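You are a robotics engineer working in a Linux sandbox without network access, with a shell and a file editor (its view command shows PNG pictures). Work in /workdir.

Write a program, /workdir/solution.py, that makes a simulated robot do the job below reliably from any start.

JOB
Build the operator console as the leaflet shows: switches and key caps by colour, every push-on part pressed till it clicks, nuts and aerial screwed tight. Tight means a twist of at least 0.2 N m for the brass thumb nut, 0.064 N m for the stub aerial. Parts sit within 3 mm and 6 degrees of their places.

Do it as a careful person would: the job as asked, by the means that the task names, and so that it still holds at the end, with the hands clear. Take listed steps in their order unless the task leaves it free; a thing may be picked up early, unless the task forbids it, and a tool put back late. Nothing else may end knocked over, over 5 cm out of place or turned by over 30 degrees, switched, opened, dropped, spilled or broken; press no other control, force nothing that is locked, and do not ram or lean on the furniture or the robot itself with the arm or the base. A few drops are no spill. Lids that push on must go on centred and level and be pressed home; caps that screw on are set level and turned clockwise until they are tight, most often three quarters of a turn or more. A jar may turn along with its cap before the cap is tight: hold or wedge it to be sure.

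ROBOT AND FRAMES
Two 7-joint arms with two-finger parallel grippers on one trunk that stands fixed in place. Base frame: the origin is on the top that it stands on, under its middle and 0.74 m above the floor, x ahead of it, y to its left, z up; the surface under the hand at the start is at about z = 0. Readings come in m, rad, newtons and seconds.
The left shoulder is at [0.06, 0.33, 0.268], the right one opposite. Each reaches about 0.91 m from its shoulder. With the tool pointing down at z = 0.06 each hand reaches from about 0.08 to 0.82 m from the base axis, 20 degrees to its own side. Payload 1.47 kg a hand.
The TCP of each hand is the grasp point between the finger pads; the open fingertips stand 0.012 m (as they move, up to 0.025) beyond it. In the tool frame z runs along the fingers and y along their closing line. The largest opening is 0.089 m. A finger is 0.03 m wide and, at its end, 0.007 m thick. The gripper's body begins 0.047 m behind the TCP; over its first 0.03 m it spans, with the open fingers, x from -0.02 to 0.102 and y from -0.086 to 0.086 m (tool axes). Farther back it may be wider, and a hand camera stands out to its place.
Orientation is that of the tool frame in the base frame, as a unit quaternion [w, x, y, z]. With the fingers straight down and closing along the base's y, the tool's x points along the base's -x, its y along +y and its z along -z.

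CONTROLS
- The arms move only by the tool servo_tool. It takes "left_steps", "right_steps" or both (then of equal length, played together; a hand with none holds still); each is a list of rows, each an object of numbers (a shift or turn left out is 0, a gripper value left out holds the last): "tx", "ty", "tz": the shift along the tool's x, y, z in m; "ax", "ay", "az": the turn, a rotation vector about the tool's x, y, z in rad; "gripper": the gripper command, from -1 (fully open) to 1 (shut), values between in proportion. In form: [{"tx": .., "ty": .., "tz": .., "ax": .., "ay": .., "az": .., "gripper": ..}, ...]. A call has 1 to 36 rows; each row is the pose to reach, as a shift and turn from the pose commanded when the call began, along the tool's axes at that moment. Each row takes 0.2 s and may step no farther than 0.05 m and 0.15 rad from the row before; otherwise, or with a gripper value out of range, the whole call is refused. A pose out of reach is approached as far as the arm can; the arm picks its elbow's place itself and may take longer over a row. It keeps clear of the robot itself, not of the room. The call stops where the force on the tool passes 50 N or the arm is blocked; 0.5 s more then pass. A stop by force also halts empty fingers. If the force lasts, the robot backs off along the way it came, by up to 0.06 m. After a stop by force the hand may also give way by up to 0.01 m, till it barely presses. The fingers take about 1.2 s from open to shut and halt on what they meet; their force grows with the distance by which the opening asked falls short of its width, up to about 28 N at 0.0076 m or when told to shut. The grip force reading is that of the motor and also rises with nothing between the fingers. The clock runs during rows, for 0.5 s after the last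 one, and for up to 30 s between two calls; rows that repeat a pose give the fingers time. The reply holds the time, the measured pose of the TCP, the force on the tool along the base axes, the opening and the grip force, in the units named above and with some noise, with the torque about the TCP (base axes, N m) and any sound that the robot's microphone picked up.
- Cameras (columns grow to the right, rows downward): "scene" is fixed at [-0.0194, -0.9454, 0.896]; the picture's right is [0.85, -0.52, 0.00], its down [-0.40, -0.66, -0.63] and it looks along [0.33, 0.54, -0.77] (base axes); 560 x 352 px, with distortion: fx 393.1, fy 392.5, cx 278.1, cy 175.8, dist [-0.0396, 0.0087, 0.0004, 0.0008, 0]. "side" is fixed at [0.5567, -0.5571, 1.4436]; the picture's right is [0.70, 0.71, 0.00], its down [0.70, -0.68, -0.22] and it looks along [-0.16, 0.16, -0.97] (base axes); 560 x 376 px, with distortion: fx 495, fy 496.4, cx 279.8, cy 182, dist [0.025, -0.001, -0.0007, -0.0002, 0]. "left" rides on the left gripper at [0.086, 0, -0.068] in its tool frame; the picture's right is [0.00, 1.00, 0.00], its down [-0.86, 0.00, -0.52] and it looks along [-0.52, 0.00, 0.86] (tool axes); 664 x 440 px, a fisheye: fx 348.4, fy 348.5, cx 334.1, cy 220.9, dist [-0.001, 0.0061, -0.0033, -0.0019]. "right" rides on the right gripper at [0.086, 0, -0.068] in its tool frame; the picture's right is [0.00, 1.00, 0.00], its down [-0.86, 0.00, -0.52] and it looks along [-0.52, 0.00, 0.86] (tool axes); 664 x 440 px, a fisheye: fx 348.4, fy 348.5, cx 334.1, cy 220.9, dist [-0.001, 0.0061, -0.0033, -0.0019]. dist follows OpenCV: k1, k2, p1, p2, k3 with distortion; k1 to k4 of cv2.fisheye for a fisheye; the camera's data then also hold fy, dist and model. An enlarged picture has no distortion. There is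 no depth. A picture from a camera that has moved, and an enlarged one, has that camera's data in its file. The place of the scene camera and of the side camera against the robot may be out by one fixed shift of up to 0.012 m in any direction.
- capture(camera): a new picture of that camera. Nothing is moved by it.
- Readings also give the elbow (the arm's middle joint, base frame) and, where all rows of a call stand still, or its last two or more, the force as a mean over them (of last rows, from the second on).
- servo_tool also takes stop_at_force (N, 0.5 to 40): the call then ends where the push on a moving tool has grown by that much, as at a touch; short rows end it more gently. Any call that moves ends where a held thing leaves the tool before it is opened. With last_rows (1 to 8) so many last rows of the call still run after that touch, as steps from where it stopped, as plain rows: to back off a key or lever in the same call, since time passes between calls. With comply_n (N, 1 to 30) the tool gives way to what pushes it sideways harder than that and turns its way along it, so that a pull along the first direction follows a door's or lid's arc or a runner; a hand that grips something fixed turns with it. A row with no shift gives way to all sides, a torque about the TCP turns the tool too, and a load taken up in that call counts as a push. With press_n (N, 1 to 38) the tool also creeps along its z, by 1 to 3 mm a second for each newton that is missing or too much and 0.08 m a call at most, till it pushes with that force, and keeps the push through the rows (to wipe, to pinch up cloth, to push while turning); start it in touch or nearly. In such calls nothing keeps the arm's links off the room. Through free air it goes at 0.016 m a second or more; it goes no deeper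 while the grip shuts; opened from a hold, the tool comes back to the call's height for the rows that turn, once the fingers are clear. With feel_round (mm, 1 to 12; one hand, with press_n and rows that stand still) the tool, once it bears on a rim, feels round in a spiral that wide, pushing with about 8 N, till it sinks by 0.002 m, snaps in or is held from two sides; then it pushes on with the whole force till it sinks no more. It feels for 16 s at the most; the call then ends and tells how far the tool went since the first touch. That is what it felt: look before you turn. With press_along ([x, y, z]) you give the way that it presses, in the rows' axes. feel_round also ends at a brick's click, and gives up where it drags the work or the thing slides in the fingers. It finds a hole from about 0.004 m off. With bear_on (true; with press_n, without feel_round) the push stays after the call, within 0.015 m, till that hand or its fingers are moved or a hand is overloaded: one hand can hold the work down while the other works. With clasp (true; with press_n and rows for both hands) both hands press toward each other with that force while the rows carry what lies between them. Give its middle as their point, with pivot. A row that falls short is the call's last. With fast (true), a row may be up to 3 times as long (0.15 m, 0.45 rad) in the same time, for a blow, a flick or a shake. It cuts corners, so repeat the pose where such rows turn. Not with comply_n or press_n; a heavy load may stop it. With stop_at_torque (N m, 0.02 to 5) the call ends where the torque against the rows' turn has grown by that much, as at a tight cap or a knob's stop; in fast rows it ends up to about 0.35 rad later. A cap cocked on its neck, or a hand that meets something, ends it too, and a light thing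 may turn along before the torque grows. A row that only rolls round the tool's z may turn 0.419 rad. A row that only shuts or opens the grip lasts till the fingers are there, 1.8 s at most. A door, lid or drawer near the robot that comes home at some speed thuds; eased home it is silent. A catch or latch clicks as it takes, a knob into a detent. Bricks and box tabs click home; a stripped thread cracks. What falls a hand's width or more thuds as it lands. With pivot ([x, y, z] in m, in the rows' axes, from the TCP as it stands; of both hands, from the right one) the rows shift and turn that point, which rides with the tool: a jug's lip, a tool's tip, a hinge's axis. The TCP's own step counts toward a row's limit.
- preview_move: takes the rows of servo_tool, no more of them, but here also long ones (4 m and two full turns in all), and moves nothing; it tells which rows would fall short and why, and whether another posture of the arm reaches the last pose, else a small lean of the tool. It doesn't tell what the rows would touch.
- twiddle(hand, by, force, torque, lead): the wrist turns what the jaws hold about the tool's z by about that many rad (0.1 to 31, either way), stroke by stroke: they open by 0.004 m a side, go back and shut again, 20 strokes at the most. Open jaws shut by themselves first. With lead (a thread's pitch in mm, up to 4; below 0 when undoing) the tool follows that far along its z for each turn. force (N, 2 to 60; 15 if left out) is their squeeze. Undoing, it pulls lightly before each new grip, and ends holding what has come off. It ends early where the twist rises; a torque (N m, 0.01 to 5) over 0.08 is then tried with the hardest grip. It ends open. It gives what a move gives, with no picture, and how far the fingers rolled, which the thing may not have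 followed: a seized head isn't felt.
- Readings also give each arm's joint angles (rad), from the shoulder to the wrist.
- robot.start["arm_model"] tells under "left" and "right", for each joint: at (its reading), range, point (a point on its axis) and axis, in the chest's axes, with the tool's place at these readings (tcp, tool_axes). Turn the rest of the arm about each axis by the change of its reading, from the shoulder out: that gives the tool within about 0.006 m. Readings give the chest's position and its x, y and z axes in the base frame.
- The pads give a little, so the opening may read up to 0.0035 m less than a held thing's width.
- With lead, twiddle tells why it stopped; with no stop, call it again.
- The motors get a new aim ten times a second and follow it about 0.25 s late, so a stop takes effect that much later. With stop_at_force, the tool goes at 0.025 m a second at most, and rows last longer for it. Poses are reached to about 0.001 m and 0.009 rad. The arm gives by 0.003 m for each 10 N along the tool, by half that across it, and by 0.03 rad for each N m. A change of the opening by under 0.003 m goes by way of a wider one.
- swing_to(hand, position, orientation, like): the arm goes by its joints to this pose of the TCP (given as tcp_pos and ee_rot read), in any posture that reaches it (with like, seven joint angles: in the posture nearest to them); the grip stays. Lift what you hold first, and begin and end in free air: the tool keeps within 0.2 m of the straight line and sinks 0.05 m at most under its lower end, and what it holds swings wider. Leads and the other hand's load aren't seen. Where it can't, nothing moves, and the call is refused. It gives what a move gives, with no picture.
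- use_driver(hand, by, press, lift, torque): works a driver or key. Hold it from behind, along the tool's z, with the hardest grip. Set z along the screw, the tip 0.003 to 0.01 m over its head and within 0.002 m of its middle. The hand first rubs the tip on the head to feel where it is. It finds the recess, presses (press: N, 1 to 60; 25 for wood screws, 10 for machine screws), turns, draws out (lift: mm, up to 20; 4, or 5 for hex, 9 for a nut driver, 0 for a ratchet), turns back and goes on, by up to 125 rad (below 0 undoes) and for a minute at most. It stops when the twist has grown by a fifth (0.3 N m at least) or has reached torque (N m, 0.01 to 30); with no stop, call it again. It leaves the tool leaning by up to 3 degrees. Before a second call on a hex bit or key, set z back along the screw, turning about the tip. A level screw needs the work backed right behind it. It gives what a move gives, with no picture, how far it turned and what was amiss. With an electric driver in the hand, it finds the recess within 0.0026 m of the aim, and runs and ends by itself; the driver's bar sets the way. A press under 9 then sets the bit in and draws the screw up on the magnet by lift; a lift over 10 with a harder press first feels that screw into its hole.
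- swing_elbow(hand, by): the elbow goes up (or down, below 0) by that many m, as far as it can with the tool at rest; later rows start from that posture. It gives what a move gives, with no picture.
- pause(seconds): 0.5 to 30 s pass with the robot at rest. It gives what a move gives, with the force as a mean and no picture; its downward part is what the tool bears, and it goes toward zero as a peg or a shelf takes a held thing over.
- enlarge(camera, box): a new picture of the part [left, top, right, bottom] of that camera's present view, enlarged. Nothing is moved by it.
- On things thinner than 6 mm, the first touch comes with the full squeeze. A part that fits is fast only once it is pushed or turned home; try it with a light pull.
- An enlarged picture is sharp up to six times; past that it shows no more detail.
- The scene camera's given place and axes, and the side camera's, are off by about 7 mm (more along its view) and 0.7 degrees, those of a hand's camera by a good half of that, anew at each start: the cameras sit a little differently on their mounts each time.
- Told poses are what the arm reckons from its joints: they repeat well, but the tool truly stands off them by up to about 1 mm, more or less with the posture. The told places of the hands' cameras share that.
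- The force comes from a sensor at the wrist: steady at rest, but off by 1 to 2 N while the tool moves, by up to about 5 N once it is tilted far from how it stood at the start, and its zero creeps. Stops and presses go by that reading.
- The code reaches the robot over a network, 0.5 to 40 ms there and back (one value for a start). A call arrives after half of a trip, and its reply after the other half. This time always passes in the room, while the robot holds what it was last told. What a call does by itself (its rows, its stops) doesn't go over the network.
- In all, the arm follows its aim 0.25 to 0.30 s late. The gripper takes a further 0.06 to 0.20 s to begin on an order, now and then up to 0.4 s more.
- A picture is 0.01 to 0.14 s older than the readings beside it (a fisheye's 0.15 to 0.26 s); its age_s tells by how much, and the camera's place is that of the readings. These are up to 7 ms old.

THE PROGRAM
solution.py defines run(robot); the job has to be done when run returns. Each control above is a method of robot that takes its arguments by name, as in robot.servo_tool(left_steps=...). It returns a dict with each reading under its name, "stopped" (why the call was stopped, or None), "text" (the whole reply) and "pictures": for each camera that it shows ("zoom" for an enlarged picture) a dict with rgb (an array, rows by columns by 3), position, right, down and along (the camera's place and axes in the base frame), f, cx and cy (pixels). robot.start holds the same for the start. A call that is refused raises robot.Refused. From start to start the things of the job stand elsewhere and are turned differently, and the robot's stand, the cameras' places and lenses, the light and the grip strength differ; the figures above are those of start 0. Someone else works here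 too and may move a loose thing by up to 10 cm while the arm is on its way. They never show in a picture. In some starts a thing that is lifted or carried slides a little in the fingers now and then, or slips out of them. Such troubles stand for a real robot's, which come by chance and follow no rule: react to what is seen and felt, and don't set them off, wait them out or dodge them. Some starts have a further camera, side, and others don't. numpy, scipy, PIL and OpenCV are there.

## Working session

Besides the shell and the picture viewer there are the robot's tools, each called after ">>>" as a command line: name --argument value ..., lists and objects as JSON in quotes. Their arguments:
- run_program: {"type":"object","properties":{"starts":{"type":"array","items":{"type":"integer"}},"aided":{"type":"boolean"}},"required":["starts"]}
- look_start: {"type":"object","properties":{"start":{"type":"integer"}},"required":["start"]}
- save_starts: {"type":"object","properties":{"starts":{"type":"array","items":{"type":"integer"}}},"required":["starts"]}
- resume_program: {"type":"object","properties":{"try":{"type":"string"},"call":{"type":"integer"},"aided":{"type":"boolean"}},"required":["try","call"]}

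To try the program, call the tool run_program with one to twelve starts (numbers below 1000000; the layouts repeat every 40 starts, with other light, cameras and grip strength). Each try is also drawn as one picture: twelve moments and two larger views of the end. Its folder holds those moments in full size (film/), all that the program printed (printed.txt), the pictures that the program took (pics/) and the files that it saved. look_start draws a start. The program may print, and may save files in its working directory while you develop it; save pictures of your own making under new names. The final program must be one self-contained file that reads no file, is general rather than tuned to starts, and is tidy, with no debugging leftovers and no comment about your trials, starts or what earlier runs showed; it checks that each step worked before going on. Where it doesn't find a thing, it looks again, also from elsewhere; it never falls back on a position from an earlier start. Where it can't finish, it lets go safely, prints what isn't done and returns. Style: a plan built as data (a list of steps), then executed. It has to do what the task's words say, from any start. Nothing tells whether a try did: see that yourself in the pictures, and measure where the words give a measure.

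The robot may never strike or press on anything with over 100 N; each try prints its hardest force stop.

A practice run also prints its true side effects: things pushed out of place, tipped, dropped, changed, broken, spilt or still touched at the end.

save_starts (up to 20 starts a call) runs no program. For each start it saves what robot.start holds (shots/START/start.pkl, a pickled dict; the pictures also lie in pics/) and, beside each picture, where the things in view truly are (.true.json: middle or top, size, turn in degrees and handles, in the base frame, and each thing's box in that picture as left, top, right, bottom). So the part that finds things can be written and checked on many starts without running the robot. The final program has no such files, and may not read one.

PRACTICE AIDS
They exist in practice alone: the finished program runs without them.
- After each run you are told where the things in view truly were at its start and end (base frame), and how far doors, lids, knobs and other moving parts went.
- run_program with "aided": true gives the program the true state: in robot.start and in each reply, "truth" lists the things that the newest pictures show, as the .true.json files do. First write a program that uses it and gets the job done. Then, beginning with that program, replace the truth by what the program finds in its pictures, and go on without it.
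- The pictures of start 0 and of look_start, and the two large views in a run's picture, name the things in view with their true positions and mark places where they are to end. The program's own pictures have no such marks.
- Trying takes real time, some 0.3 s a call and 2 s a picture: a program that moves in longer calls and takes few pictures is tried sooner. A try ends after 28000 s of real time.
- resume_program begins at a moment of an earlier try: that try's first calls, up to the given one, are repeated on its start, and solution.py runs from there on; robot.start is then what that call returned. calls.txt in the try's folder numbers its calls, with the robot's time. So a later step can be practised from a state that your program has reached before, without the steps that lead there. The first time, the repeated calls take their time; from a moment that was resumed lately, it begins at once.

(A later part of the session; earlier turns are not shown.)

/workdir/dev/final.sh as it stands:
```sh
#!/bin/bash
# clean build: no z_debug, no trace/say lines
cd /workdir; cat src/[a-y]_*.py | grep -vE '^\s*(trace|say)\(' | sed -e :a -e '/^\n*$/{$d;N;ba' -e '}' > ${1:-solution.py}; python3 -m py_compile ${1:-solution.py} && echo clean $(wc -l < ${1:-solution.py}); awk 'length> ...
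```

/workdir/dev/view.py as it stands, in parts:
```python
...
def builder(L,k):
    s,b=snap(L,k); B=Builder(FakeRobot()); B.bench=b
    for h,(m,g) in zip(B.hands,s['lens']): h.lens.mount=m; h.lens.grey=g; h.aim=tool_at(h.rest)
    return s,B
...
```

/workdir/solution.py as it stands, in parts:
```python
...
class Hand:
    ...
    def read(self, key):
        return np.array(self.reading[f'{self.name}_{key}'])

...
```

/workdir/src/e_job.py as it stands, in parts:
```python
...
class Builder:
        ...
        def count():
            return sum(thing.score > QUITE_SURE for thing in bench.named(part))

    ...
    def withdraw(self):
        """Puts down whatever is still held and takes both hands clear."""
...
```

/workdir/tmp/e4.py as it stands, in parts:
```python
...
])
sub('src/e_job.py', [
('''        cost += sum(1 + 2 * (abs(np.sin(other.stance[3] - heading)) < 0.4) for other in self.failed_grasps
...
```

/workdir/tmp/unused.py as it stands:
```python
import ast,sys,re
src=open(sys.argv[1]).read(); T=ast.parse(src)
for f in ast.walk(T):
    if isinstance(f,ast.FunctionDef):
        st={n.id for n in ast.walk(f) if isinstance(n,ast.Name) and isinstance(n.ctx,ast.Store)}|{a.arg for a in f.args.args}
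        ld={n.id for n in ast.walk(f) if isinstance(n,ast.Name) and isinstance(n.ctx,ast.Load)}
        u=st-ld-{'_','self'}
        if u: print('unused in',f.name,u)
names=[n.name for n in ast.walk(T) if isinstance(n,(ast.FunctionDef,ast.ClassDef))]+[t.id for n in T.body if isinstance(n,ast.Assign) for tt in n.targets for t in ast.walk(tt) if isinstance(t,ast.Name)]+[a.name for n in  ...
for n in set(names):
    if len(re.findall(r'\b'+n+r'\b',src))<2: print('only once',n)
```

```bash
cd /workdir; sed -n 1480,1860p tmp/final.py | head -c 29900
```

```text
        cost += 0.15 * abs(hand.twist(stance)) + self.random.uniform(0, 0.2)
        for failed in self.failed_grasps:
            if failed.hand is hand and norm(failed.stance[:2] - stance[:2]) < 0.03:
                cost += 1 + 1.5 * (abs(np.sin(failed.stance[3] - heading)) < 0.4) + 0.7 * (failed.stance[4] == pitch)
        place = pose(*thing.middle, yaw_of(thing.place) if kind.turns in (1, 2) else heading)
        load = Thing(thing.name, inv(tool_at(stance)) @ place, stray=thing.stray)
        return Grasp(hand, stance, load, width, play, cost)

    def grasps(self, hand, thing, holds, play=JAW_PLAY):
        """The ways in which the hand can take the thing from where it stands."""
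        kind = thing.kind
        count = 2 * len(kind.widths) if kind.turns else 16
        for index in range(count):
            heading = yaw_of(thing.place) * bool(kind.turns) + index * 2 * np.pi / count
            width = kind.widths[index % len(kind.widths)]
            farthest = max(0.0101, kind.widths[(index + 1) % len(kind.widths)] / 2 - 0.004)
            for pitch, aside in holds:
                if abs(aside) < farthest and (grasp := self.grasp(hand, thing, heading, pitch, aside, width, play)):
                    grasp.cost += 1.5 * abs(pitch) + 50 * abs(aside)
                    grasp.cost += 0.6 * (kind.large and index % 2) + (play < JAW_PLAY)
                    yield grasp

    def seatings(self, hand, step, load, width):
        """The stances, best first, in which the hand can bring a part so held to its seat."""
        options, count = [], load.kind.turns or 12
        for turn in np.arange(count) * 2 * np.pi / count:
            stance = stance_of(self.bench.shell.place @ step.place @ pose(0, 0, 0, turn) @ inv(load.place))
            # The fingertips are meant to end just over the seat's rim, so that gap is left out.
            path = np.array([raised(stance, by) for by in (0.004, 0.012, 0.03, carry_height(load.kind))])
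            spare = hand.reach_to_spare(path)
            if spare > 0 and (gap := self.gaps(hand, path, width + 0.006).min()) > 0:
                ease = abs(hand.twist(stance)) * (1 if step.fixing == 'screw' else 0.15)
                options.append((3 * max(0, 1 - gap / 0.006) + max(0, 1 - spare / 0.06) + ease, stance))
        return sorted(options, key=lambda option: option[0])

    def direct_grasps(self, hand, thing, step):
        """The grasps from which the part can go straight to its seat."""
        seatings = None
        for grasp in self.grasps(hand, thing, [(0, 0), (0.25, 0), (-0.25, 0)] if thing.kind.large else [(0, 0)]):
            if seatings is None or thing.kind.turns in (1, 2):
                seatings = self.seatings(hand, step, grasp.load, grasp.width)
            if seatings:
                grasp.load.stray, grasp.seating = False, seatings[0][0] + 0.3 * hand.resting
                yield grasp

    def tipping_grasps(self, hand, thing):
        """The grasps of a toppled part from which it can be put down so that it falls a quarter turn on."""
        kind, count = thing.kind, thing.kind.turns or 16
        ahead = min(0.009, FINGER_HALF + 0.003 - kind.size[0] / 2)
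        pitch = -min(0.3, (kind.tips - 0.0025) / (FINGER_HALF + ahead))
        tool = tool_at([0, 0, 0, 0, TIPPING_PITCH])
        corner = apply(tool, [-FINGER_HALF, 0, fingertip_reach(kind.widths[0])])
        for heading in yaw_of(thing.place) + np.arange(count) * 2 * np.pi / count:
            facing = Thing(thing.name, pose(*thing.middle, heading))
            if grasp := self.grasp(hand, thing, heading, pitch, -ahead, kind.widths[0]):
                points = apply(tool @ inv(tool_at(grasp.stance)) @ facing.place, kind.points)
                landing = pose(*points.mean(0)[:2], min(points[:, 2].min(), corner[2] - 0.002))
                grasp.load = Thing(kind.tipped, inv(tool) @ landing, stray=True)
                yield grasp

    def onward_grasps(self, thing, step):
        """The grasps, best first, that bring the part to its seat or, if it is toppled, nearer to upright."""
        if abs(thing.middle[2]) > MM:
            return []
        options = [grasp for hand in self.hands for grasp in (
            self.tipping_grasps(hand, thing) if thing.kind.tipped else self.direct_grasps(hand, thing, step))]
        return sorted(options, key=lambda grasp: grasp.cost + grasp.seating)

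    def any_grasps(self, thing):
        """The grasps, best first, by which the thing can at least be moved elsewhere."""
        options = [grasp for hand in self.hands for grasp in self.grasps(hand, thing, LEANING_HOLDS)]
        if all(grasp.cost > 3 for grasp in options):
            options += [grasp for hand in self.hands for grasp in self.grasps(hand, thing, CRAMPED_HOLDS, 0.007)]
        return sorted(options, key=lambda grasp: grasp.cost)

    # ---- handling

    def approach(self, thing, grasp):
        """Goes over the thing, if the grasp can be reached from there."""
        hand = grasp.hand
        self.rise(hand)
        hand.set_jaws(grasp.width + grasp.play)
        return self.go(hand, raised(grasp.stance, hover_height(thing.kind)), then=[grasp.stance])

    def pick(self, thing, choices):
        """Takes the thing by the best of the grasps that choices gives for it; returns the hand."""
        for _ in range(6):
            planned = next(iter(choices(thing)), None)
            if planned is None:
                break
            if not self.approach(thing, planned):
                self.failed_grasps.append(planned)
                continue
            thing = self.measure(planned.hand, thing)
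            for grasp in choices(thing):
                alike = grasp.hand is planned.hand and norm(wrap(grasp.stance[3:] - planned.stance[3:])) < 0.2
                if alike and grasp.cost < planned.cost + 1:
                    self.take(thing, grasp)
                    return grasp.hand
        return None

    def take(self, thing, grasp):
        hand, load = grasp.hand, grasp.load
        hand.set_jaws(grasp.width + grasp.play)
        hand.settle(raised(grasp.stance, 0.055 - thing.kind.tips))
        if not hand.follow([grasp.stance], 0.01, stop_at_force=7):
            self.failed_grasps.append(grasp)
            raise Mishap(f'the fingers met something beside the {thing.name}')
        hand.set_jaws(0)
        if not 0.72 * grasp.width < hand.opening < grasp.width + 0.0025:
            self.failed_grasps.append(grasp)
            hand.set_jaws(max(grasp.width + grasp.play, hand.opening + 0.004))
            raise Mishap(f'the fingers did not close on the {thing.name}')
        self.bench.forget([thing])
        # The jaws centre the part and square it to themselves.
        load.place[[0, 2], 3] = (inv(hand.tool) @ tool_at(grasp.stance) @ load.place)[[0, 2], 3]
        hand.load, hand.span = load, hand.opening
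        if not load.stray:
            view = hand.look(thing.middle + [0, 0, thing.kind.size[2] / 2], 0.16 if thing.kind.large else 0.05)
            load.place, load.score = self.see_load(hand, view, [])
        self.rise(hand)

    def placings(self, hand):
        """Free poses on the bench for the held part, the roomy and handy ones first."""
        load, bench = hand.load, self.bench
        here = hand.aim @ load.place
        taker = min(self.hands, key=lambda other: norm(bench.shell.middle[:2] - other.shoulder))
        spots = [np.array([x, y]) for x in np.arange(0.12, 0.5, 0.03)
                 for y in bench.shell.middle[1] + np.arange(-0.42, 0.43, 0.03)]
        spots.sort(key=lambda spot: norm(spot - here[:2, 3]) + 0.5 * norm(spot - bench.shell.middle[:2])
                   + (not 0.24 < norm(spot - taker.shoulder) < 0.62))
        footprint = load_spheres(load.name, np.eye(4))
        for room in (0.029, 0.018, 0.008):
            for spot in spots:
                for yaw in yaw_of(here) + np.array([0, 1, -1, 2, -2, 3, -3, 4]) * np.pi / 4:
                    thing = Thing(load.name, pose(*spot, 0, yaw), stray=load.stray and not load.kind.large)
                    stance = stance_of(thing.place @ inv(load.place))
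                    path = np.array([raised(stance, by) for by in (0, 0.03, carry_height(load.kind))])
                    if hand.reach_to_spare(path) < 0.015:
                        continue
                    if bench.clearances(apply(thing.place, footprint[None, :, :3]), footprint[:, 3])[0] < room:
                        if load.kind.large:
                            continue
                        break
                    if self.gaps(hand, path, hand.span + JAW_PLAY).min() > min(room, ROOMY):
                        yield thing, stance
                        if not load.kind.turns:
                            break

    def set_down(self, hand):
        """Stands the held part on a free spot, if possible one from which it can go to its seat."""
        step = next(step for step in PLAN if step.part == hand.load.part)
        for choosy in (True, False):
            for thing, stance in islice(self.placings(hand), 60):
                if choosy and not any(grasp.cost < 1.5 for grasp in self.onward_grasps(thing, step)):
                    continue
                if self.go(hand, raised(stance, carry_height(thing.kind)), then=[stance]):
                    if not hand.follow([raised(stance, 0.015)], 0.01, stop_at_force=5):
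                        self.bench.things.append(Thing('clutter', thing.place, 0))
                        continue
                    hand.follow([raised(stance, -0.003)], 0.002, stop_at_force=3)
                    hand.let_go(JAW_PLAY)
                    self.bench.things.append(thing)
                    self.rise(hand)
                    return
        raise Impasse(f'there is no room to put the {hand.load.name} down')

    def make_room(self, thing):
        """Moves the nearest other part away from the thing."""
        near = [other for other in self.bench.near(thing.middle, 0.09) if other is not thing and other.kind.tips]
        for other in sorted(near, key=lambda other: norm(other.middle - thing.middle)):
            if hand := self.pick(other, self.any_grasps):
                self.set_down(hand)
                return
        view = self.observe(thing.middle, 0.24)
        if view and not thing.kind.large:
            self.bench.review(view, thing.middle, 0.12)

    def fetch(self, step):
        """Gets the step's part into a hand that can seat it, by way of the bench if need be."""
        for _ in range(6):
            thing, hand = self.find(step.part), None
            onward = self.onward_grasps(thing, step)
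            if onward and (onward[0].cost < 2.5
                           or all(onward[0].cost < grasp.cost + 1 for grasp in self.any_grasps(thing))):
                if thing.kind.large:
                    # A large part in the hand hides its seat, so that is looked at beforehand.
                    self.inspect_seat(onward[0], step)
                hand = self.pick(thing, lambda thing: self.onward_grasps(thing, step))
                if hand and not hand.load.stray:
                    return hand
            if hand := hand or self.pick(self.find(step.part), self.any_grasps):
                self.set_down(hand)
            else:
                self.make_room(self.find(step.part))
        self.bench.forget([thing for thing in self.bench.named(step.part) if thing.score < QUITE_SURE])
        raise Mishap(f'no good hold on the {step.part} was found')

    # ---- fitting

    def inspect_seat(self, grasp, step):
        hand, stance = grasp.hand, self.seatings(grasp.hand, step, grasp.load, grasp.width)[0][1]
        self.rise(hand)
        hand.set_jaws(WIDEST)
        if self.go(hand, raised(stance, 0.075)):
            self.locate(hand.look(self.bench.shell.middle, 0.16), step)

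    def line_up(self, hand, step):
        """Brings the held part over its seat, looks at both, and returns the stance that seats it."""
        bench, load = self.bench, hand.load
        lift = max(step.travel + 0.016, 0.028)
        for _, stance in self.seatings(hand, step, load, hand.span)[:4]:
            if self.go(hand, raised(stance, max(lift, carry_height(load.kind) - step.place[2, 3])), then=[stance]):
                break
        else:
            raise Mishap(f'the seat of the {step.part} cannot be reached')
        if load.kind.large:
            self.check_hold(hand, hand.look((hand.tool @ load.place)[:3, 3], 0.12))
        hand.move(raised(stance, lift))
        seated = inv(bench.shell.place) @ tool_at(stance) @ load.place
        view = hand.look(apply(bench.shell.place, seated[:3, 3]) + [0, 0, lift / 2], 0.16 if load.kind.large else 0.065)
        held = self.check_hold(hand, view)
        if not load.kind.large:
            self.locate(view, step, [(load.kind.solids, view.tool @ held)])
            held, _ = self.see_load(hand, view, bench.console())
        # The pose of the hold is made up for by shifting and turning only; the pitch stays as it is.
        return np.r_[stance_of(bench.shell.place @ seated @ inv(held))[:4], stance[4]]

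    def lower(self, hand, step, stance):
        """Lowers the held part into its guide, feeling round for it if need be; returns whether it is in."""
        hand.clicked = False
        hand.settle(raised(stance, step.travel + 0.0025))
        hand.follow([raised(stance, -0.003)], 0.0015, stop_at_force=3)
        if not hand.clicked:
            hand.press(4 if step.fixing == 'screw' else 7)
        allowed = {'click': step.travel / 2 - 0.0005, 'lay': 0.0016, 'screw': step.thread + 0.0029}[step.fixing]
        if not hand.clicked and hand.tool[2, 3] - stance[2] > allowed:
            hand.press(9, feel_round=3)
        return hand.clicked or hand.tool[2, 3] - stance[2] < allowed

    @staticmethod
    def back_away(hand, stance):
        """Lets go of the part that was seated in this stance, and rises off it."""
        if hand.load:
            hand.let_go(0.006)
        hand.follow([raised(hand.stance, stance[2] + 0.035 - hand.stance[2])], 0.01)

    def press_home(self, hand, step, stance):
        """Presses the entered part till it clicks and stays: in the grip, or else on its top with shut fingers."""
        for force in (13, 20):
            if not hand.clicked:
                hand.press(force)
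        hand.ease_off()
        self.back_away(hand, stance)
        part, opening = Thing(step.part, self.bench.shell.place @ step.place), hand.opening
        top = np.r_[stance[:2], part.middle[2] + part.kind.size[2] + fingertip_reach(0), stance[3:]]
        for forces in ((6, 12, 20), (12, 20, 28)):
            if not hand.clicked:
                hand.move(raised(top, 0.012), shift=0.01)
                hand.set_jaws(0.001)
                hand.follow([raised(top, -0.003)], 0.002, stop_at_force=3)
                for force in forces:
                    if not hand.clicked and hand.tool[2, 3] > top[2] - 0.0025:
                        hand.press(force)
                hand.ease_off()
                hand.move(raised(top, 0.012), shift=0.01)
                hand.set_jaws(opening)
        if not hand.clicked:
            raise Loss(part)

    def screw_on(self, hand, step, stance):
        """Turns the part till it is tight; one that binds too early is undone. Returns whether it is on."""
        load, axis, turned = hand.load, np.r_[hand.tool[:2, 3], stance[2:]], 0.0
        hand.load = None
        for _ in range(9):
            rolled, tight = hand.turn(10, step.lead, 1.5 * step.torque)
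            turned += rolled
            if hand.opening < hand.span / 2:
                raise Loss(Thing(step.part, self.bench.shell.place @ step.place))
            if tight:
                break
            # The hand drifts a little with each stroke.
            hand.settle(raised(axis, max(step.thread - turned / (2 * np.pi) * step.lead * MM, 0)))
        if tight and turned > 0.7 * 2 * np.pi * step.turns:
            return True
        for _ in range(3):
            hand.turn(-min(turned + 2 * np.pi, 25), -step.lead, 3 * step.torque)
            if hand.opening < hand.span + 0.002:
                break
        else:
            hand.set_jaws(0)
        hand.load = load
        return False

    def fit(self, hand, step):
        """Fits the held part, taking aim afresh if it does not go on."""
        for _ in range(3):
            stance = self.line_up(hand, step)
            entered = self.lower(hand, step, stance)
            if entered and step.fixing == 'click':
                return self.press_home(hand, step, stance)
            hand.ease_off()
            if entered and (step.fixing == 'lay' or self.screw_on(hand, step, stance)):
                return self.back_away(hand, stance)
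            hand.move(raised(hand.stance, step.travel + 0.005), shift=0.004, stop_at_force=8)
        raise Mishap(f'the {step.part} did not go on')

    def shows_seated(self, view, step):
        bench, kind = self.bench, KINDS[step.part]
        if not kind.large:
            with suppress(Loss):
                self.locate(view, step, [(kind.solids, bench.shell.place @ step.place)])
        seat = bench.shell.place @ step.place
        spread = [0.002, 0.002, 0.005, 0.02, 0.02, 0.02] if kind.large else [3e-4, 3e-4, 0.005, 1e-3, 1e-3, 0.02]
        gap = 0.003 if kind.large else 0.001
        place, agreed = align([view], [(kind.solids, seat)], spread, 0.005, gap, bench.console())
        return agreed > 0.4 and norm((place[:3, 3] - seat[:3, 3]) / [0.003, 0.003, 0.004]) < 1

    def check_seat(self, hand, step):
        """Sees, from elsewhere too if need be, that the fitted part has stayed on its seat."""
        part = Thing(step.part, self.bench.shell.place @ step.place)
        if self.shows_seated(hand.look(part.middle + [0, 0, 0.01], 0.16 if part.kind.large else 0.065), step):
            return
        for aside in ((-0.08, 0), (0, 0.08), (0, -0.08)):
            view = self.observe(part.middle[:2] + aside, 0.28)
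            if view and self.shows_seated(view, step):
                return
        raise Loss(part)

    def carry_out(self, step):
        """Does one step of the plan, starting afresh from what is seen whenever it goes amiss."""
        bench, lost, fast = self.bench, None, False
        for _ in range(ATTEMPTS):
            try:
                for hand in self.hands:
                    if hand.load:
                        self.set_down(hand)
                if lost:
                    self.find_again(lost)
                    lost = None
                # A part that was felt to go home, and then turns up on its seat, is not pulled at.
                if not (fast and (seated := bench.on_seat(step))):
                    fast, seated = False, []
                    hand = self.fetch(step)
                    self.fit(hand, step)
                    fast = step.fixing != 'lay'
                    self.check_seat(hand, step)
                bench.forget(seated)
                bench.fitted.append(Thing(step.part, step.place))
                return
            except (Mishap, self.robot.Refused) as mishap:
                print(f'{step.part}: {mishap}')
                if isinstance(mishap, Loss):
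                    lost = mishap.thing
        raise Impasse(f'the {step.part} could not be fitted')

    def withdraw(self):
        """Puts down whatever is still held and takes both hands clear."""
        for hand in self.hands:
            try:
                if hand.load:
                    self.set_down(hand)
                self.park(hand)
            except (Mishap, Impasse, self.robot.Refused) as trouble:
                print(f'While withdrawing: {trouble}')


def run(robot):
    builder, undone = Builder(robot), list(PLAN)
    try:
        builder.prepare()
        while undone:
            builder.carry_out(undone[0])
            undone.pop(0)
    except (Mishap, Impasse, robot.Refused) as trouble:
        print(f'Stopped: {trouble}. Not fitted: {", ".join(step.part for step in undone)}.')
    else:
        print('The console is built.')
    builder.withdraw()
```

```bash
cd /workdir; python3 - <<'E'
p='src/e_job.py'
s=open(p).read()
old="""        print('The console is built.')
    builder.withdraw()"""
assert s.count(old)==1
s=s.replace(old,"""        print('The console is built.')
    finally:
        builder.withdraw()""")
open(p,'w').write(s)
E
dev/final.sh; python3 tmp/unused.py solution.py; tail -18 solution.py; grep -nE "open\(|truth|pickle|debug|imwrite|trace|say\(" solution.py
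```

```text
clean 1859
only once run
only once __post_init__
                self.park(hand)
            except (Mishap, Impasse, self.robot.Refused) as trouble:
                print(f'While withdrawing: {trouble}')


def run(robot):
    builder, undone = Builder(robot), list(PLAN)
    try:
        builder.prepare()
        while undone:
            builder.carry_out(undone[0])
            undone.pop(0)
    except (Mishap, Impasse, robot.Refused) as trouble:
        print(f'Stopped: {trouble}. Not fitted: {", ".join(step.part for step in undone)}.')
    else:
        print('The console is built.')
    finally:
        builder.withdraw()
```

>>> run_program --starts '[256,257,258,259,260,261,262,263,264,265,266,267]' --aided false

```text
start 256: the program ran to its end; ended at 1463 s after 849 calls; force stops 0; side effects: none; picture: runs/036_start256/film.png
truly, at the start (base frame, m): battery pack middle [0.617, 0.42, 0.01], turned -158.0 degrees; circuit board middle [0.135, -0.146, 0.009], turned -83.0 degrees; face plate middle [0.231, 0.475, 0.009], turned -173.0 degrees; rumble motor middle [0.36, 0.316, 0.011], turned 120.0 degrees; brass thumb nut middle [0.419, 0.42, 0.008], turned 102.0 degrees; rumble motor middle [0.49, 0.185, 0.011], turned -50.0 degrees; brass thumb nut middle [0.563, 0.338, 0.008], turned 57.0 degrees; joystick module middle [0.265, 0.285, 0.018], turned -77.0 degrees; joystick grip middle [0.485, -0.113, 0.019], turned -158.0 degrees; encoder module middle [0.24, -0.321, 0.017], turned -142.0 degrees; speed knob middle [0.479, 0.109, 0.008], turned -50.0 degrees; green key switch middle [0.329, -0.084, 0.016], turned -118.0 degrees; green key cap middle [0.509, -0.066, 0.007], turned -60.0 degrees; yellow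 key switch middle [0.312, -0.12, 0.016], turned -126.0 degrees; yellow key cap middle [0.295, -0.261, 0.007], turned 25.0 degrees; blue key switch middle [0.326, -0.207, 0.016], turned -2.0 degrees
truly, at the end (base frame, m): battery pack middle [0.381, 0.085, 0.018], turned -90.0 degrees; circuit board middle [0.309, 0.086, 0.019], turned -90.0 degrees; face plate middle [0.335, 0.085, 0.04], turned -90.0 degrees; rumble motor middle [0.382, 0.017, 0.019], turned 142.0 degrees; brass thumb nut middle [0.365, -0.027, 0.042], turned -21.0 degrees; rumble motor middle [0.381, 0.153, 0.019], turned -27.0 degrees; brass thumb nut middle [0.364, 0.197, 0.042], turned 7.0 degrees; joystick module middle [0.313, 0.158, 0.031], turned 0.0 degrees; joystick grip middle [0.313, 0.158, 0.057], turned -142.0 degrees; encoder module middle [0.334, 0.018, 0.03], turned -89.0 degrees; speed knob middle [0.334, 0.018, 0.045], turned -58.0 degrees; green key switch middle [0.291, 0.112, 0.029], turned -89.0 degrees; green key cap middle [0.291, 0.112, 0.044], turned -60.0 degrees; yellow key switch middle [0.291, 0.082, 0.029], turned -90.0 degrees; yellow key cap middle [0.291, 0.082, 0.044], turned 25.0 degrees; blue key switch middle [0.291, 0.052, 0.029], turned 91.0 degrees
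plate: the plate has slid in the fingers
The console is built.

start 257: the program ran to its end; ended at 1441 s after 793 calls; force stops 0; side effects: none; picture: runs/036_start257/film.png
truly, at the start (base frame, m): battery pack middle [0.363, 0.562, 0.01], turned 161.0 degrees; circuit board middle [0.155, -0.153, 0.009], turned 19.0 degrees; face plate middle [0.337, 0.348, 0.009], turned 176.0 degrees; rumble motor middle [0.663, 0.314, 0.011], turned -121.0 degrees; brass thumb nut middle [0.556, 0.447, 0.008], turned -133.0 degrees; rumble motor middle [0.508, 0.278, 0.011], turned 142.0 degrees; brass thumb nut middle [0.552, 0.283, 0.008], turned -88.0 degrees; joystick module middle [0.477, 0.202, 0.018], turned -168.0 degrees; joystick grip middle [0.466, -0.292, 0.019], turned -169.0 degrees; encoder module middle [0.326, -0.258, 0.017], turned -160.0 degrees; speed knob middle [0.507, -0.373, 0.008], turned -78.0 degrees; green key switch middle [0.483, -0.136, 0.016], turned 145.0 degrees; green key cap middle [0.478, -0.089, 0.007], turned 110.0 degrees; yellow key switch middle [0.483, -0.015, 0.016], turned -110.0 degrees; yellow key cap middle [0.298, -0.169, 0.007], turned -91.0 degrees; blue key switch middle [0.321, -0.333, 0.016], turned 143.0 degrees
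truly, at the end (base frame, m): battery pack middle [0.382, 0.085, 0.018], turned 90.0 degrees; circuit board middle [0.309, 0.086, 0.019], turned -90.0 degrees; face plate middle [0.335, 0.086, 0.04], turned -90.0 degrees; rumble motor middle [0.382, 0.153, 0.019], turned -121.0 degrees; brass thumb nut middle [0.365, 0.197, 0.042], turned 159.0 degrees; rumble motor middle [0.382, 0.017, 0.019], turned 119.0 degrees; brass thumb nut middle [0.365, -0.027, 0.042], turned 149.0 degrees; joystick module middle [0.313, 0.158, 0.031], turned -91.0 degrees; joystick grip middle [0.313, 0.158, 0.057], turned -134.0 degrees; speed knob middle [0.333, 0.018, 0.045], turned -26.0 degrees; green key switch middle [0.291, 0.112, 0.029], turned -180.0 degrees; green key cap middle [0.291, 0.112, 0.044], turned 66.0 degrees; yellow key switch middle [0.291, 0.082, 0.029], turned -91.0 degrees; yellow key cap middle [0.291, 0.082, 0.044], turned -113.0 degrees; blue key switch middle [0.291, 0.052, 0.029], turned -90.0 degrees; blue key cap middle [0.291, 0.052, 0.044], turned 117.0 degrees
The console is built.

start 258: the program ran to its end; ended at 770 s after 328 calls; force stops 0; side effects: none; picture: runs/036_start258/film.png
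truly, at the start (base frame, m): battery pack middle [0.353, 0.375, 0.01], turned 131.0 degrees; circuit board middle [0.169, -0.182, 0.009], turned 104.0 degrees; face plate middle [0.113, 0.511, 0.009], turned -175.0 degrees; rumble motor middle [0.47, 0.311, 0.011], turned -101.0 degrees; brass thumb nut middle [0.509, 0.436, 0.008], turned 167.0 degrees; rumble motor middle [0.431, 0.161, 0.011], turned 88.0 degrees; brass thumb nut middle [0.441, 0.226, 0.008], turned -52.0 degrees; joystick module middle [0.427, 0.332, 0.018], turned 86.0 degrees; joystick grip middle [0.56, -0.164, 0.019], turned 134.0 degrees; encoder module middle [0.158, -0.02, 0.017], turned -21.0 degrees; speed knob middle [0.498, -0.137, 0.008], turned 127.0 degrees; green key switch middle [0.28, -0.133, 0.016], turned -128.0 degrees; green key cap middle [0.468, -0.076, 0.007], turned 135.0 degrees; yellow key switch middle [0.301, -0.064, 0.016], turned 48.0 degrees; yellow key cap middle [0.422, -0.218, 0.007], turned -29.0 degrees; blue key switch middle [0.34, -0.189, 0.016], turned 43.0 degrees
truly, at the end (base frame, m): battery pack middle [0.353, 0.375, 0.01], turned 131.0 degrees; circuit board middle [0.169, -0.182, 0.009], turned 104.0 degrees; face plate middle [0.113, 0.511, 0.009], turned -175.0 degrees; rumble motor middle [0.255, 0.021, 0.018], turned -64.0 degrees; brass thumb nut middle [0.509, 0.436, 0.008], turned 167.0 degrees; rumble motor middle [0.332, 0.203, 0.019], turned 133.0 degrees; brass thumb nut middle [0.441, 0.226, 0.008], turned -52.0 degrees; joystick module middle [0.427, 0.332, 0.018], turned 86.0 degrees; joystick grip middle [0.56, -0.164, 0.019], turned 134.0 degrees; encoder module middle [0.158, -0.02, 0.017], turned -21.0 degrees; speed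 knob middle [0.498, -0.137, 0.008], turned 127.0 degrees; green key switch middle [0.28, -0.133, 0.016], turned -128.0 degrees; green key cap middle [0.468, -0.076, 0.007], turned 135.0 degrees; yellow key switch middle [0.301, -0.064, 0.016], turned 48.0 degrees; yellow key cap middle [0.422, -0.218, 0.007], turned -29.0 degrees; blue key switch middle [0.34, -0.189, 0.016], turned 43.0 degrees
motor: the motor is no longer where it was
Stopped: the motor was not found. Not fitted: motor, battery, board, encoder, joystick, red switch, blue switch, yellow switch, green switch, plate, nut, nut, red cap, blue cap, yellow cap, green cap, knob, grip, aerial.

start 259: the program ran to its end; ended at 1425 s after 812 calls; force stops 0; side effects: none; picture: runs/036_start259/film.png
truly, at the start (base frame, m): battery pack middle [0.58, 0.026, 0.01], turned 174.0 degrees; circuit board middle [0.211, -0.481, 0.009], turned -27.0 degrees; face plate middle [0.257, 0.019, 0.009], turned 2.0 degrees; rumble motor middle [0.36, 0.177, 0.011], turned 39.0 degrees; brass thumb nut middle [0.415, 0.155, 0.008], turned 9.0 degrees; rumble motor middle [0.521, 0.098, 0.011], turned -34.0 degrees; brass thumb nut middle [0.433, -0.034, 0.008], turned -115.0 degrees; joystick module middle [0.475, -0.301, 0.018], turned -93.0 degrees; joystick grip middle [0.658, -0.547, 0.019], turned -122.0 degrees; encoder module middle [0.346, -0.527, 0.017], turned 5.0 degrees; speed knob middle [0.388, -0.613, 0.008], turned -140.0 degrees; green key switch middle [0.494, -0.389, 0.016], turned -158.0 degrees; green key cap middle [0.462, -0.432, 0.007], turned 113.0 degrees; yellow key switch middle [0.344, -0.436, 0.016], turned -70.0 degrees; yellow key cap middle [0.518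, -0.618, 0.007], turned -77.0 degrees; blue key switch middle [0.401, -0.554, 0.016], turned -74.0 degrees
truly, at the end (base frame, m): battery pack middle [0.382, -0.215, 0.018], turned 90.0 degrees; circuit board middle [0.309, -0.215, 0.019], turned -90.0 degrees; face plate middle [0.334, -0.216, 0.04], turned -90.0 degrees; rumble motor middle [0.382, -0.284, 0.019], turned -29.0 degrees; brass thumb nut middle [0.365, -0.104, 0.042], turned -5.0 degrees; rumble motor middle [0.382, -0.148, 0.019], turned -57.0 degrees; brass thumb nut middle [0.364, -0.328, 0.042], turned -158.0 degrees; joystick module middle [0.313, -0.144, 0.031], turned -90.0 degrees; joystick grip middle [0.313, -0.144, 0.057], turned -47.0 degrees; encoder module middle [0.332, -0.284, 0.03], turned 90.0 degrees; speed knob middle [0.332, -0.284, 0.045], turned -95.0 degrees; green key switch middle [0.291, -0.189, 0.029], turned 0.0 degrees; green key cap middle [0.291, -0.189, 0.044], turned -158.0 degrees; yellow key switch middle [0.29, -0.219, 0.029], turned -1.0 degrees; yellow key cap middle [0.29, -0.219, 0.044], turned 35.0 degrees; blue key switch middle [0.29, -0.249, 0.029], turned 0.0 degrees
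The console is built.

start 260: the program ran to its end; ended at 1594 s after 851 calls; force stops 0; side effects: none; picture: runs/036_start260/film.png
truly, at the start (base frame, m): battery pack middle [0.477, 0.223, 0.01], turned -1.0 degrees; circuit board middle [0.202, -0.23, 0.009], turned -2.0 degrees; face plate middle [0.277, 0.308, 0.009], turned -115.0 degrees; rumble motor middle [0.605, 0.351, 0.011], turned -175.0 degrees; brass thumb nut middle [0.455, 0.402, 0.008], turned -59.0 degrees; rumble motor middle [0.152, -0.011, 0.011], turned -107.0 degrees; brass thumb nut middle [0.546, 0.206, 0.008], turned 41.0 degrees; joystick module middle [0.593, 0.284, 0.018], turned -57.0 degrees; joystick grip middle [0.536, -0.344, 0.019], turned 84.0 degrees; encoder module middle [0.134, -0.065, 0.017], turned -70.0 degrees; speed knob middle [0.21, -0.458, 0.008], turned 4.0 degrees; green key switch middle [0.382, -0.306, 0.016], turned 138.0 degrees; green key cap middle [0.332, -0.272, 0.007], turned -99.0 degrees; yellow key switch middle [0.353, -0.177, 0.016], turned -101.0 degrees; yellow key cap middle [0.467, -0.488, 0.007], turned -155.0 degrees; blue key switch middle [0.431, -0.432, 0.016], turned -1.0 degrees
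truly, at the end (base frame, m): battery pack middle [0.383, -0.015, 0.018], turned 90.0 degrees; circuit board middle [0.309, -0.014, 0.019], turned -90.0 degrees; face plate middle [0.335, -0.014, 0.04], turned -90.0 degrees; rumble motor middle [0.382, -0.083, 0.019], turned 95.0 degrees; brass thumb nut middle [0.365, 0.097, 0.042], turned -132.0 degrees; rumble motor middle [0.382, 0.053, 0.019], turned -17.0 degrees; brass thumb nut middle [0.365, -0.127, 0.042], turned -106.0 degrees; joystick module middle [0.313, 0.058, 0.031], turned 180.0 degrees; joystick grip middle [0.313, 0.058, 0.057], turned 144.0 degrees; encoder module middle [0.333, -0.082, 0.03], turned -179.0 degrees; speed knob middle [0.333, -0.082, 0.045], turned 57.0 degrees; green key switch middle [0.291, 0.012, 0.029], turned -90.0 degrees; green key cap middle [0.291, 0.012, 0.044], turned -9.0 degrees; yellow key switch middle [0.291, -0.018, 0.029], turned -90.0 degrees; yellow key cap middle [0.291, -0.018, 0.044], turned -42.0 degrees; blue key switch middle [0.291, -0.048, 0.029], turned 90.0 degrees
yellow switch: the yellow switch has slid in the fingers
The console is built.

start 261: the program ran to its end; ended at 1596 s after 876 calls; force stops 0; side effects: none; picture: runs/036_start261/film.png
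truly, at the start (base frame, m): battery pack middle [0.393, -0.012, 0.01], turned -117.0 degrees; circuit board middle [0.2, -0.525, 0.009], turned -34.0 degrees; face plate middle [0.193, 0.123, 0.009], turned -172.0 degrees; rumble motor middle [0.471, -0.091, 0.011], turned 179.0 degrees; brass thumb nut middle [0.624, 0.118, 0.008], turned -161.0 degrees; rumble motor middle [0.517, -0.328, 0.011], turned -79.0 degrees; brass thumb nut middle [0.48, -0.028, 0.008], turned 14.0 degrees; joystick module middle [0.253, -0.011, 0.018], turned 9.0 degrees; joystick grip middle [0.45, -0.605, 0.019], turned -139.0 degrees; encoder module middle [0.507, -0.426, 0.017], turned -179.0 degrees; speed knob middle [0.343, -0.601, 0.008], turned -82.0 degrees; green key switch middle [0.416, -0.39, 0.016], turned -31.0 degrees; green key cap middle [0.504, -0.466, 0.007], turned -83.0 degrees; yellow key switch middle [0.323, -0.4, 0.016], turned -9.0 degrees; yellow key cap middle [0.484, -0.542, 0.007], turned 81.0 degrees; blue key switch middle [0.386, -0.691, 0.016], turned -61.0 degrees
truly, at the end (base frame, m): battery pack middle [0.382, -0.216, 0.018], turned -90.0 degrees; circuit board middle [0.308, -0.216, 0.019], turned -90.0 degrees; face plate middle [0.333, -0.215, 0.04], turned -90.0 degrees; rumble motor middle [0.381, -0.283, 0.019], turned 157.0 degrees; brass thumb nut middle [0.364, -0.327, 0.042], turned 137.0 degrees; rumble motor middle [0.381, -0.147, 0.019], turned -123.0 degrees; brass thumb nut middle [0.364, -0.103, 0.042], turned -3.0 degrees; joystick module middle [0.312, -0.144, 0.031], turned -90.0 degrees; joystick grip middle [0.312, -0.144, 0.057], turned -64.0 degrees; encoder module middle [0.332, -0.284, 0.03], turned -90.0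 degrees; speed knob middle [0.332, -0.284, 0.045], turned -36.0 degrees; green key switch middle [0.29, -0.19, 0.029], turned 90.0 degrees; green key cap middle [0.29, -0.19, 0.044], turned 52.0 degrees; yellow key switch middle [0.29, -0.22, 0.029], turned 90.0 degrees; yellow key cap middle [0.29, -0.22, 0.044], turned -145.0 degrees; blue key switch middle [0.29, -0.25, 0.029], turned 90.0 degrees
battery: the fingers did not close on the battery
battery: the battery is no longer where it was
The console is built.

start 262: the program ran to its end; ended at 1380 s after 776 calls; force stops 0; side effects: none; picture: runs/036_start262/film.png
truly, at the start (base frame, m): battery pack middle [0.401, 0.248, 0.01], turned -11.0 degrees; circuit board middle [0.125, -0.526, 0.009], turned 68.0 degrees; face plate middle [0.196, 0.14, 0.009], turned 82.0 degrees; rumble motor middle [0.405, -0.019, 0.011], turned 136.0 degrees; brass thumb nut middle [0.472, -0.02, 0.008], turned -59.0 degrees; rumble motor middle [0.402, 0.167, 0.011], turned 75.0 degrees; brass thumb nut middle [0.48, -0.128, 0.008], turned 10.0 degrees; joystick module middle [0.546, 0.091, 0.018], turned 19.0 degrees; joystick grip middle [0.298, -0.608, 0.019], turned 162.0 degrees; encoder module middle [0.454, -0.393, 0.017], turned -166.0 degrees; speed knob middle [0.415, -0.636, 0.008], turned -74.0 degrees; green key switch middle [0.231, -0.51, 0.016], turned -109.0 degrees; green key cap middle [0.323, -0.418, 0.007], turned -102.0 degrees; yellow key switch middle [0.272, -0.408, 0.016], turned 151.0 degrees; yellow key cap middle [0.351, -0.527, 0.007], turned -49.0 degrees; blue key switch middle [0.274, -0.53, 0.016], turned -36.0 degrees
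truly, at the end (base frame, m): battery pack middle [0.381, -0.215, 0.018], turned -90.0 degrees; circuit board middle [0.309, -0.214, 0.019], turned -90.0 degrees; face plate middle [0.334, -0.215, 0.04], turned -90.0 degrees; rumble motor middle [0.381, -0.147, 0.019], turned -178.0 degrees; brass thumb nut middle [0.364, -0.327, 0.042], turned -125.0 degrees; rumble motor middle [0.381, -0.283, 0.019], turned 29.0 degrees; brass thumb nut middle [0.364, -0.103, 0.042], turned -27.0 degrees; joystick module middle [0.313, -0.142, 0.031], turned 0.0 degrees; joystick grip middle [0.313, -0.142, 0.057], turned -145.0 degrees; encoder module middle [0.333, -0.282, 0.03], turned -180.0 degrees; speed knob middle [0.333, -0.282, 0.045], turned -51.0 degrees; green key switch middle [0.291, -0.188, 0.029], turned 0.0 degrees; green key cap middle [0.291, -0.188, 0.044], turned 11.0 degrees; yellow key switch middle [0.291, -0.218, 0.029], turned -90.0 degrees; yellow key cap middle [0.291, -0.218, 0.044], turned 86.0 degrees; blue key switch middle [0.291, -0.248, 0.029], turned 90.0 degrees
The console is built.

start 263: the program ran to its end; ended at 1556 s after 911 calls; force stops 0; side effects: none; picture: runs/036_start263/film.png
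truly, at the start (base frame, m): battery pack middle [0.6, 0.133, 0.01], turned -179.0 degrees; circuit board middle [0.202, -0.536, 0.009], turned 52.0 degrees; face plate middle [0.199, 0.107, 0.009], turned -109.0 degrees; rumble motor middle [0.471, -0.19, 0.011], turned 152.0 degrees; brass thumb nut middle [0.355, 0.025, 0.008], turned 147.0 degrees; rumble motor middle [0.523, 0.135, 0.011], turned 169.0 degrees; brass thumb nut middle [0.633, 0.048, 0.008], turned 173.0 degrees; joystick module middle [0.51, 0.046, 0.018], turned -35.0 degrees; joystick grip middle [0.587, -0.574, 0.019], turned 144.0 degrees; encoder module middle [0.472, -0.378, 0.017], turned -108.0 degrees; speed knob middle [0.613, -0.665, 0.008], turned -51.0 degrees; green key switch middle [0.356, -0.482, 0.016], turned -35.0 degrees; green key cap middle [0.455, -0.439, 0.007], turned -57.0 degrees; yellow key switch middle [0.488, -0.257, 0.016], turned 52.0 degrees; yellow key cap middle [0.495, -0.633, 0.007], turned -59.0 degrees; blue key switch middle [0.452, -0.651, 0.016], turned -168.0 degrees
truly, at the end (base frame, m): battery pack middle [0.381, -0.215, 0.018], turned 90.0 degrees; circuit board middle [0.309, -0.214, 0.019], turned -91.0 degrees; face plate middle [0.334, -0.215, 0.04], turned -91.0 degrees; rumble motor middle [0.381, -0.283, 0.019], turned 130.0 degrees; brass thumb nut middle [0.364, -0.327, 0.042], turned 88.0 degrees; rumble motor middle [0.382, -0.147, 0.019], turned -146.0 degrees; brass thumb nut middle [0.365, -0.103, 0.042], turned 74.0 degrees; joystick module middle [0.313, -0.142, 0.031], turned -90.0 degrees; joystick grip middle [0.313, -0.142, 0.057], turned -141.0 degrees; encoder module middle [0.332, -0.283, 0.03], turned 179.0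 degrees; speed knob middle [0.332, -0.283, 0.045], turned 16.0 degrees; green key switch middle [0.291, -0.188, 0.029], turned 0.0 degrees; green key cap middle [0.291, -0.188, 0.044], turned -14.0 degrees; yellow key switch middle [0.291, -0.218, 0.029], turned 89.0 degrees; yellow key cap middle [0.291, -0.218, 0.044], turned 75.0 degrees; blue key switch middle [0.29, -0.248, 0.029], turned -1.0 degrees
board: the board is no longer where it was
blue switch: the blue switch is no longer where it was
nut: the nut is no longer where it was
aerial: the aerial has slid in the fingers
The console is built.

start 264: the program ran to its end; ended at 1398 s after 834 calls; force stops 0; side effects: none; picture: runs/036_start264/film.png
truly, at the start (base frame, m): battery pack middle [0.501, 0.182, 0.01], turned -31.0 degrees; circuit board middle [0.219, -0.593, 0.009], turned 26.0 degrees; face plate middle [0.192, 0.105, 0.009], turned 0.0 degrees; rumble motor middle [0.427, 0.068, 0.011], turned 151.0 degrees; brass thumb nut middle [0.544, 0.097, 0.008], turned 96.0 degrees; rumble motor middle [0.501, -0.066, 0.011], turned -34.0 degrees; brass thumb nut middle [0.48, 0.074, 0.008], turned -108.0 degrees; joystick module middle [0.162, -0.19, 0.018], turned 77.0 degrees; joystick grip middle [0.508, -0.581, 0.019], turned -64.0 degrees; encoder module middle [0.498, -0.326, 0.017], turned 108.0 degrees; speed knob middle [0.479, -0.656, 0.008], turned -64.0 degrees; green key switch middle [0.421, -0.434, 0.016], turned -177.0 degrees; green key cap middle [0.482, -0.438, 0.007], turned -101.0 degrees; yellow key switch middle [0.318, -0.412, 0.016], turned 137.0 degrees; yellow key cap middle [0.397, -0.585, 0.007], turned -119.0 degrees; blue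 key switch middle [0.352, -0.624, 0.016], turned 162.0 degrees
truly, at the end (base frame, m): battery pack middle [0.382, -0.215, 0.018], turned -90.0 degrees; circuit board middle [0.308, -0.214, 0.019], turned -89.0 degrees; face plate middle [0.335, -0.215, 0.04], turned -89.0 degrees; rumble motor middle [0.381, -0.146, 0.019], turned 174.0 degrees; brass thumb nut middle [0.364, -0.103, 0.042], turned 83.0 degrees; rumble motor middle [0.382, -0.282, 0.019], turned -57.0 degrees; brass thumb nut middle [0.365, -0.327, 0.042], turned -174.0 degrees; joystick module middle [0.311, -0.142, 0.031], turned 1.0 degrees; joystick grip middle [0.311, -0.142, 0.057], turned 13.0 degrees; encoder module middle [0.333, -0.282, 0.03], turned 91.0 degrees; speed knob middle [0.333, -0.282, 0.045], turned -10.0 degrees; green key switch middle [0.29, -0.189, 0.029], turned -89.0 degrees; green key cap middle [0.29, -0.189, 0.044], turned -10.0 degrees; yellow key switch middle [0.29, -0.219, 0.029], turned -89.0 degrees; yellow key cap middle [0.29, -0.219, 0.044], turned -6.0 degrees; blue key switch middle [0.291, -0.249, 0.029], turned -180.0 degrees
The console is built.

start 265: the program ran to its end; ended at 1555 s after 901 calls; force stops 0; side effects: none; picture: runs/036_start265/film.png
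truly, at the start (base frame, m): battery pack middle [0.4, 0.226, 0.01], turned 132.0 degrees; circuit board middle [0.207, -0.412, 0.009], turned -72.0 degrees; face plate middle [0.212, 0.292, 0.009], turned -86.0 degrees; rumble motor middle [0.452, 0.31, 0.011], turned -123.0 degrees; brass thumb nut middle [0.397, 0.365, 0.008], turned -91.0 degrees; rumble motor middle [0.519, 0.269, 0.011], turned -61.0 degrees; brass thumb nut middle [0.471, 0.238, 0.008], turned 100.0 degrees; joystick module middle [0.505, 0.356, 0.018], turned 47.0 degrees; joystick grip middle [0.504, -0.355, 0.019], turned -175.0 degrees; encoder module middle [0.316, -0.291, 0.017], turned -68.0 degrees; speed knob middle [0.556, -0.373, 0.008], turned 79.0 degrees; green key switch middle [0.306, -0.378, 0.016], turned -168.0 degrees; green key cap middle [0.366, -0.318, 0.007], turned -127.0 degrees; yellow key switch middle [0.398, -0.192, 0.016], turned 61.0 degrees; yellow key cap middle [0.461, -0.401, 0.007], turned 104.0 degrees; blue key switch middle [0.351, -0.423, 0.016], turned -175.0 degrees
truly, at the end (base frame, m): battery pack middle [0.382, -0.015, 0.018], turned 89.0 degrees; circuit board middle [0.308, -0.015, 0.019], turned -90.0 degrees; face plate middle [0.334, -0.015, 0.04], turned -91.0 degrees; rumble motor middle [0.382, 0.053, 0.019], turned -153.0 degrees; brass thumb nut middle [0.364, -0.127, 0.042], turned -124.0 degrees; rumble motor middle [0.381, -0.083, 0.019], turned -38.0 degrees; brass thumb nut middle [0.365, 0.097, 0.042], turned 51.0 degrees; joystick module middle [0.312, 0.057, 0.031], turned -90.0 degrees; joystick grip middle [0.312, 0.057, 0.057], turned -115.0 degrees; encoder module middle [0.332, -0.083, 0.03], turned -90.0 degrees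; speed knob middle [0.332, -0.083, 0.045], turned 108.0 degrees; green key switch middle [0.29, 0.011, 0.029], turned -89.0 degrees; green key cap middle [0.29, 0.011, 0.044], turned -37.0 degrees; yellow key switch middle [0.29, -0.019, 0.029], turned -179.0 degrees; yellow key cap middle [0.29, -0.019, 0.044], turned -166.0 degrees; blue key switch middle [0.29, -0.049, 0.029], turned -90.0 degrees
board: the board has slid in the fingers
plate: the plate has slid in the fingers
The console is built.

start 266: the program ran to its end; ended at 1699 s after 875 calls; force stops 0; side effects: none; picture: runs/036_start266/film.png
truly, at the start (base frame, m): battery pack middle [0.48, 0.546, 0.01], turned -68.0 degrees; circuit board middle [0.185, -0.18, 0.009], turned -151.0 degrees; face plate middle [0.241, 0.374, 0.009], turned -83.0 degrees; rumble motor middle [0.49, 0.346, 0.011], turned 131.0 degrees; brass thumb nut middle [0.45, 0.271, 0.008], turned -46.0 degrees; rumble motor middle [0.509, 0.13, 0.011], turned 70.0 degrees; brass thumb nut middle [0.527, 0.221, 0.008], turned -26.0 degrees; joystick module middle [0.545, 0.312, 0.018], turned 67.0 degrees; joystick grip middle [0.452, -0.081, 0.019], turned 71.0 degrees; encoder module middle [0.221, -0.307, 0.017], turned -131.0 degrees; speed knob middle [0.663, -0.193, 0.008], turned -61.0 degrees; green key switch middle [0.484, -0.131, 0.016], turned -57.0 degrees; green key cap middle [0.491, -0.169, 0.007], turned -80.0 degrees; yellow key switch middle [0.492, -0.08, 0.016], turned -105.0 degrees; yellow key cap middle [0.419, -0.263, 0.007], turned -145.0 degrees; blue key switch middle [0.36, -0.18, 0.016], turned -170.0 degrees
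truly, at the end (base frame, m): battery pack middle [0.382, 0.085, 0.018], turned -90.0 degrees; circuit board middle [0.309, 0.085, 0.019], turned -90.0 degrees; face plate middle [0.335, 0.085, 0.04], turned -90.0 degrees; rumble motor middle [0.381, 0.017, 0.019], turned 131.0 degrees; brass thumb nut middle [0.364, -0.027, 0.042], turned -104.0 degrees; rumble motor middle [0.381, 0.153, 0.019], turned 115.0 degrees; brass thumb nut middle [0.365, 0.197, 0.042], turned -34.0 degrees; joystick module middle [0.313, 0.157, 0.031], turned 0.0 degrees; joystick grip middle [0.313, 0.157, 0.057], turned 108.0 degrees; encoder module middle [0.333, 0.017, 0.03], turned -91.0 degrees; speed knob middle [0.333, 0.017, 0.045], turned -76.0 degrees; green key switch middle [0.291, 0.111, 0.029], turned -89.0 degrees; green key cap middle [0.291, 0.111, 0.044], turned 10.0 degrees; yellow key switch middle [0.291, 0.081, 0.029], turned 180.0 degrees; yellow key cap middle [0.291, 0.081, 0.044], turned -100.0 degrees; blue key switch middle [0.291, 0.051, 0.029], turned -180.0 degrees
battery: the battery has slid in the fingers
battery: the battery is no longer where it was
The console is built.

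start 267: the program ran to its end; ended at 1431 s after 827 calls; force stops 0; side effects: none; picture: runs/036_start267/film.png
truly, at the start (base frame, m): battery pack middle [0.425, 0.304, 0.01], turned 176.0 degrees; circuit board middle [0.181, -0.332, 0.009], turned -88.0 degrees; face plate middle [0.238, 0.239, 0.009], turned -101.0 degrees; rumble motor middle [0.43, 0.1, 0.011], turned -151.0 degrees; brass thumb nut middle [0.56, 0.27, 0.008], turned 116.0 degrees; rumble motor middle [0.142, 0.026, 0.011], turned -60.0 degrees; brass thumb nut middle [0.446, 0.238, 0.008], turned -152.0 degrees; joystick module middle [0.501, 0.264, 0.018], turned -162.0 degrees; joystick grip middle [0.272, -0.441, 0.019], turned -113.0 degrees; encoder module middle [0.592, -0.275, 0.017], turned -140.0 degrees; speed knob middle [0.466, -0.51, 0.008], turned 25.0 degrees; green key switch middle [0.258, -0.24, 0.016], turned 126.0 degrees; green key cap middle [0.314, -0.299, 0.007], turned -62.0 degrees; yellow key switch middle [0.393, -0.242, 0.016], turned -121.0 degrees; yellow key cap middle [0.544, -0.363, 0.007], turned -102.0 degrees; blue key switch middle [0.395, -0.414, 0.016], turned -95.0 degrees
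truly, at the end (base frame, m): battery pack middle [0.382, -0.066, 0.018], turned -90.0 degrees; circuit board middle [0.308, -0.064, 0.019], turned -90.0 degrees; face plate middle [0.334, -0.065, 0.04], turned -90.0 degrees; rumble motor middle [0.381, 0.003, 0.019], turned -61.0 degrees; brass thumb nut middle [0.364, 0.047, 0.042], turned 63.0 degrees; rumble motor middle [0.381, -0.133, 0.019], turned -15.0 degrees; brass thumb nut middle [0.364, -0.177, 0.042], turned 127.0 degrees; joystick module middle [0.312, 0.008, 0.031], turned 90.0 degrees; joystick grip middle [0.312, 0.008, 0.057], turned -30.0 degrees; encoder module middle [0.332, -0.132, 0.03], turned -91.0 degrees; speed knob middle [0.332, -0.132, 0.045], turned 78.0 degrees; green key switch middle [0.29, -0.038, 0.029], turned -179.0 degrees; green key cap middle [0.29, -0.038, 0.044], turned 28.0 degrees; yellow key switch middle [0.29, -0.068, 0.029], turned -89.0 degrees; yellow key cap middle [0.29, -0.068, 0.044], turned 11.0 degrees; blue key switch middle [0.29, -0.098, 0.029], turned 180.0 degrees
The console is built.
```

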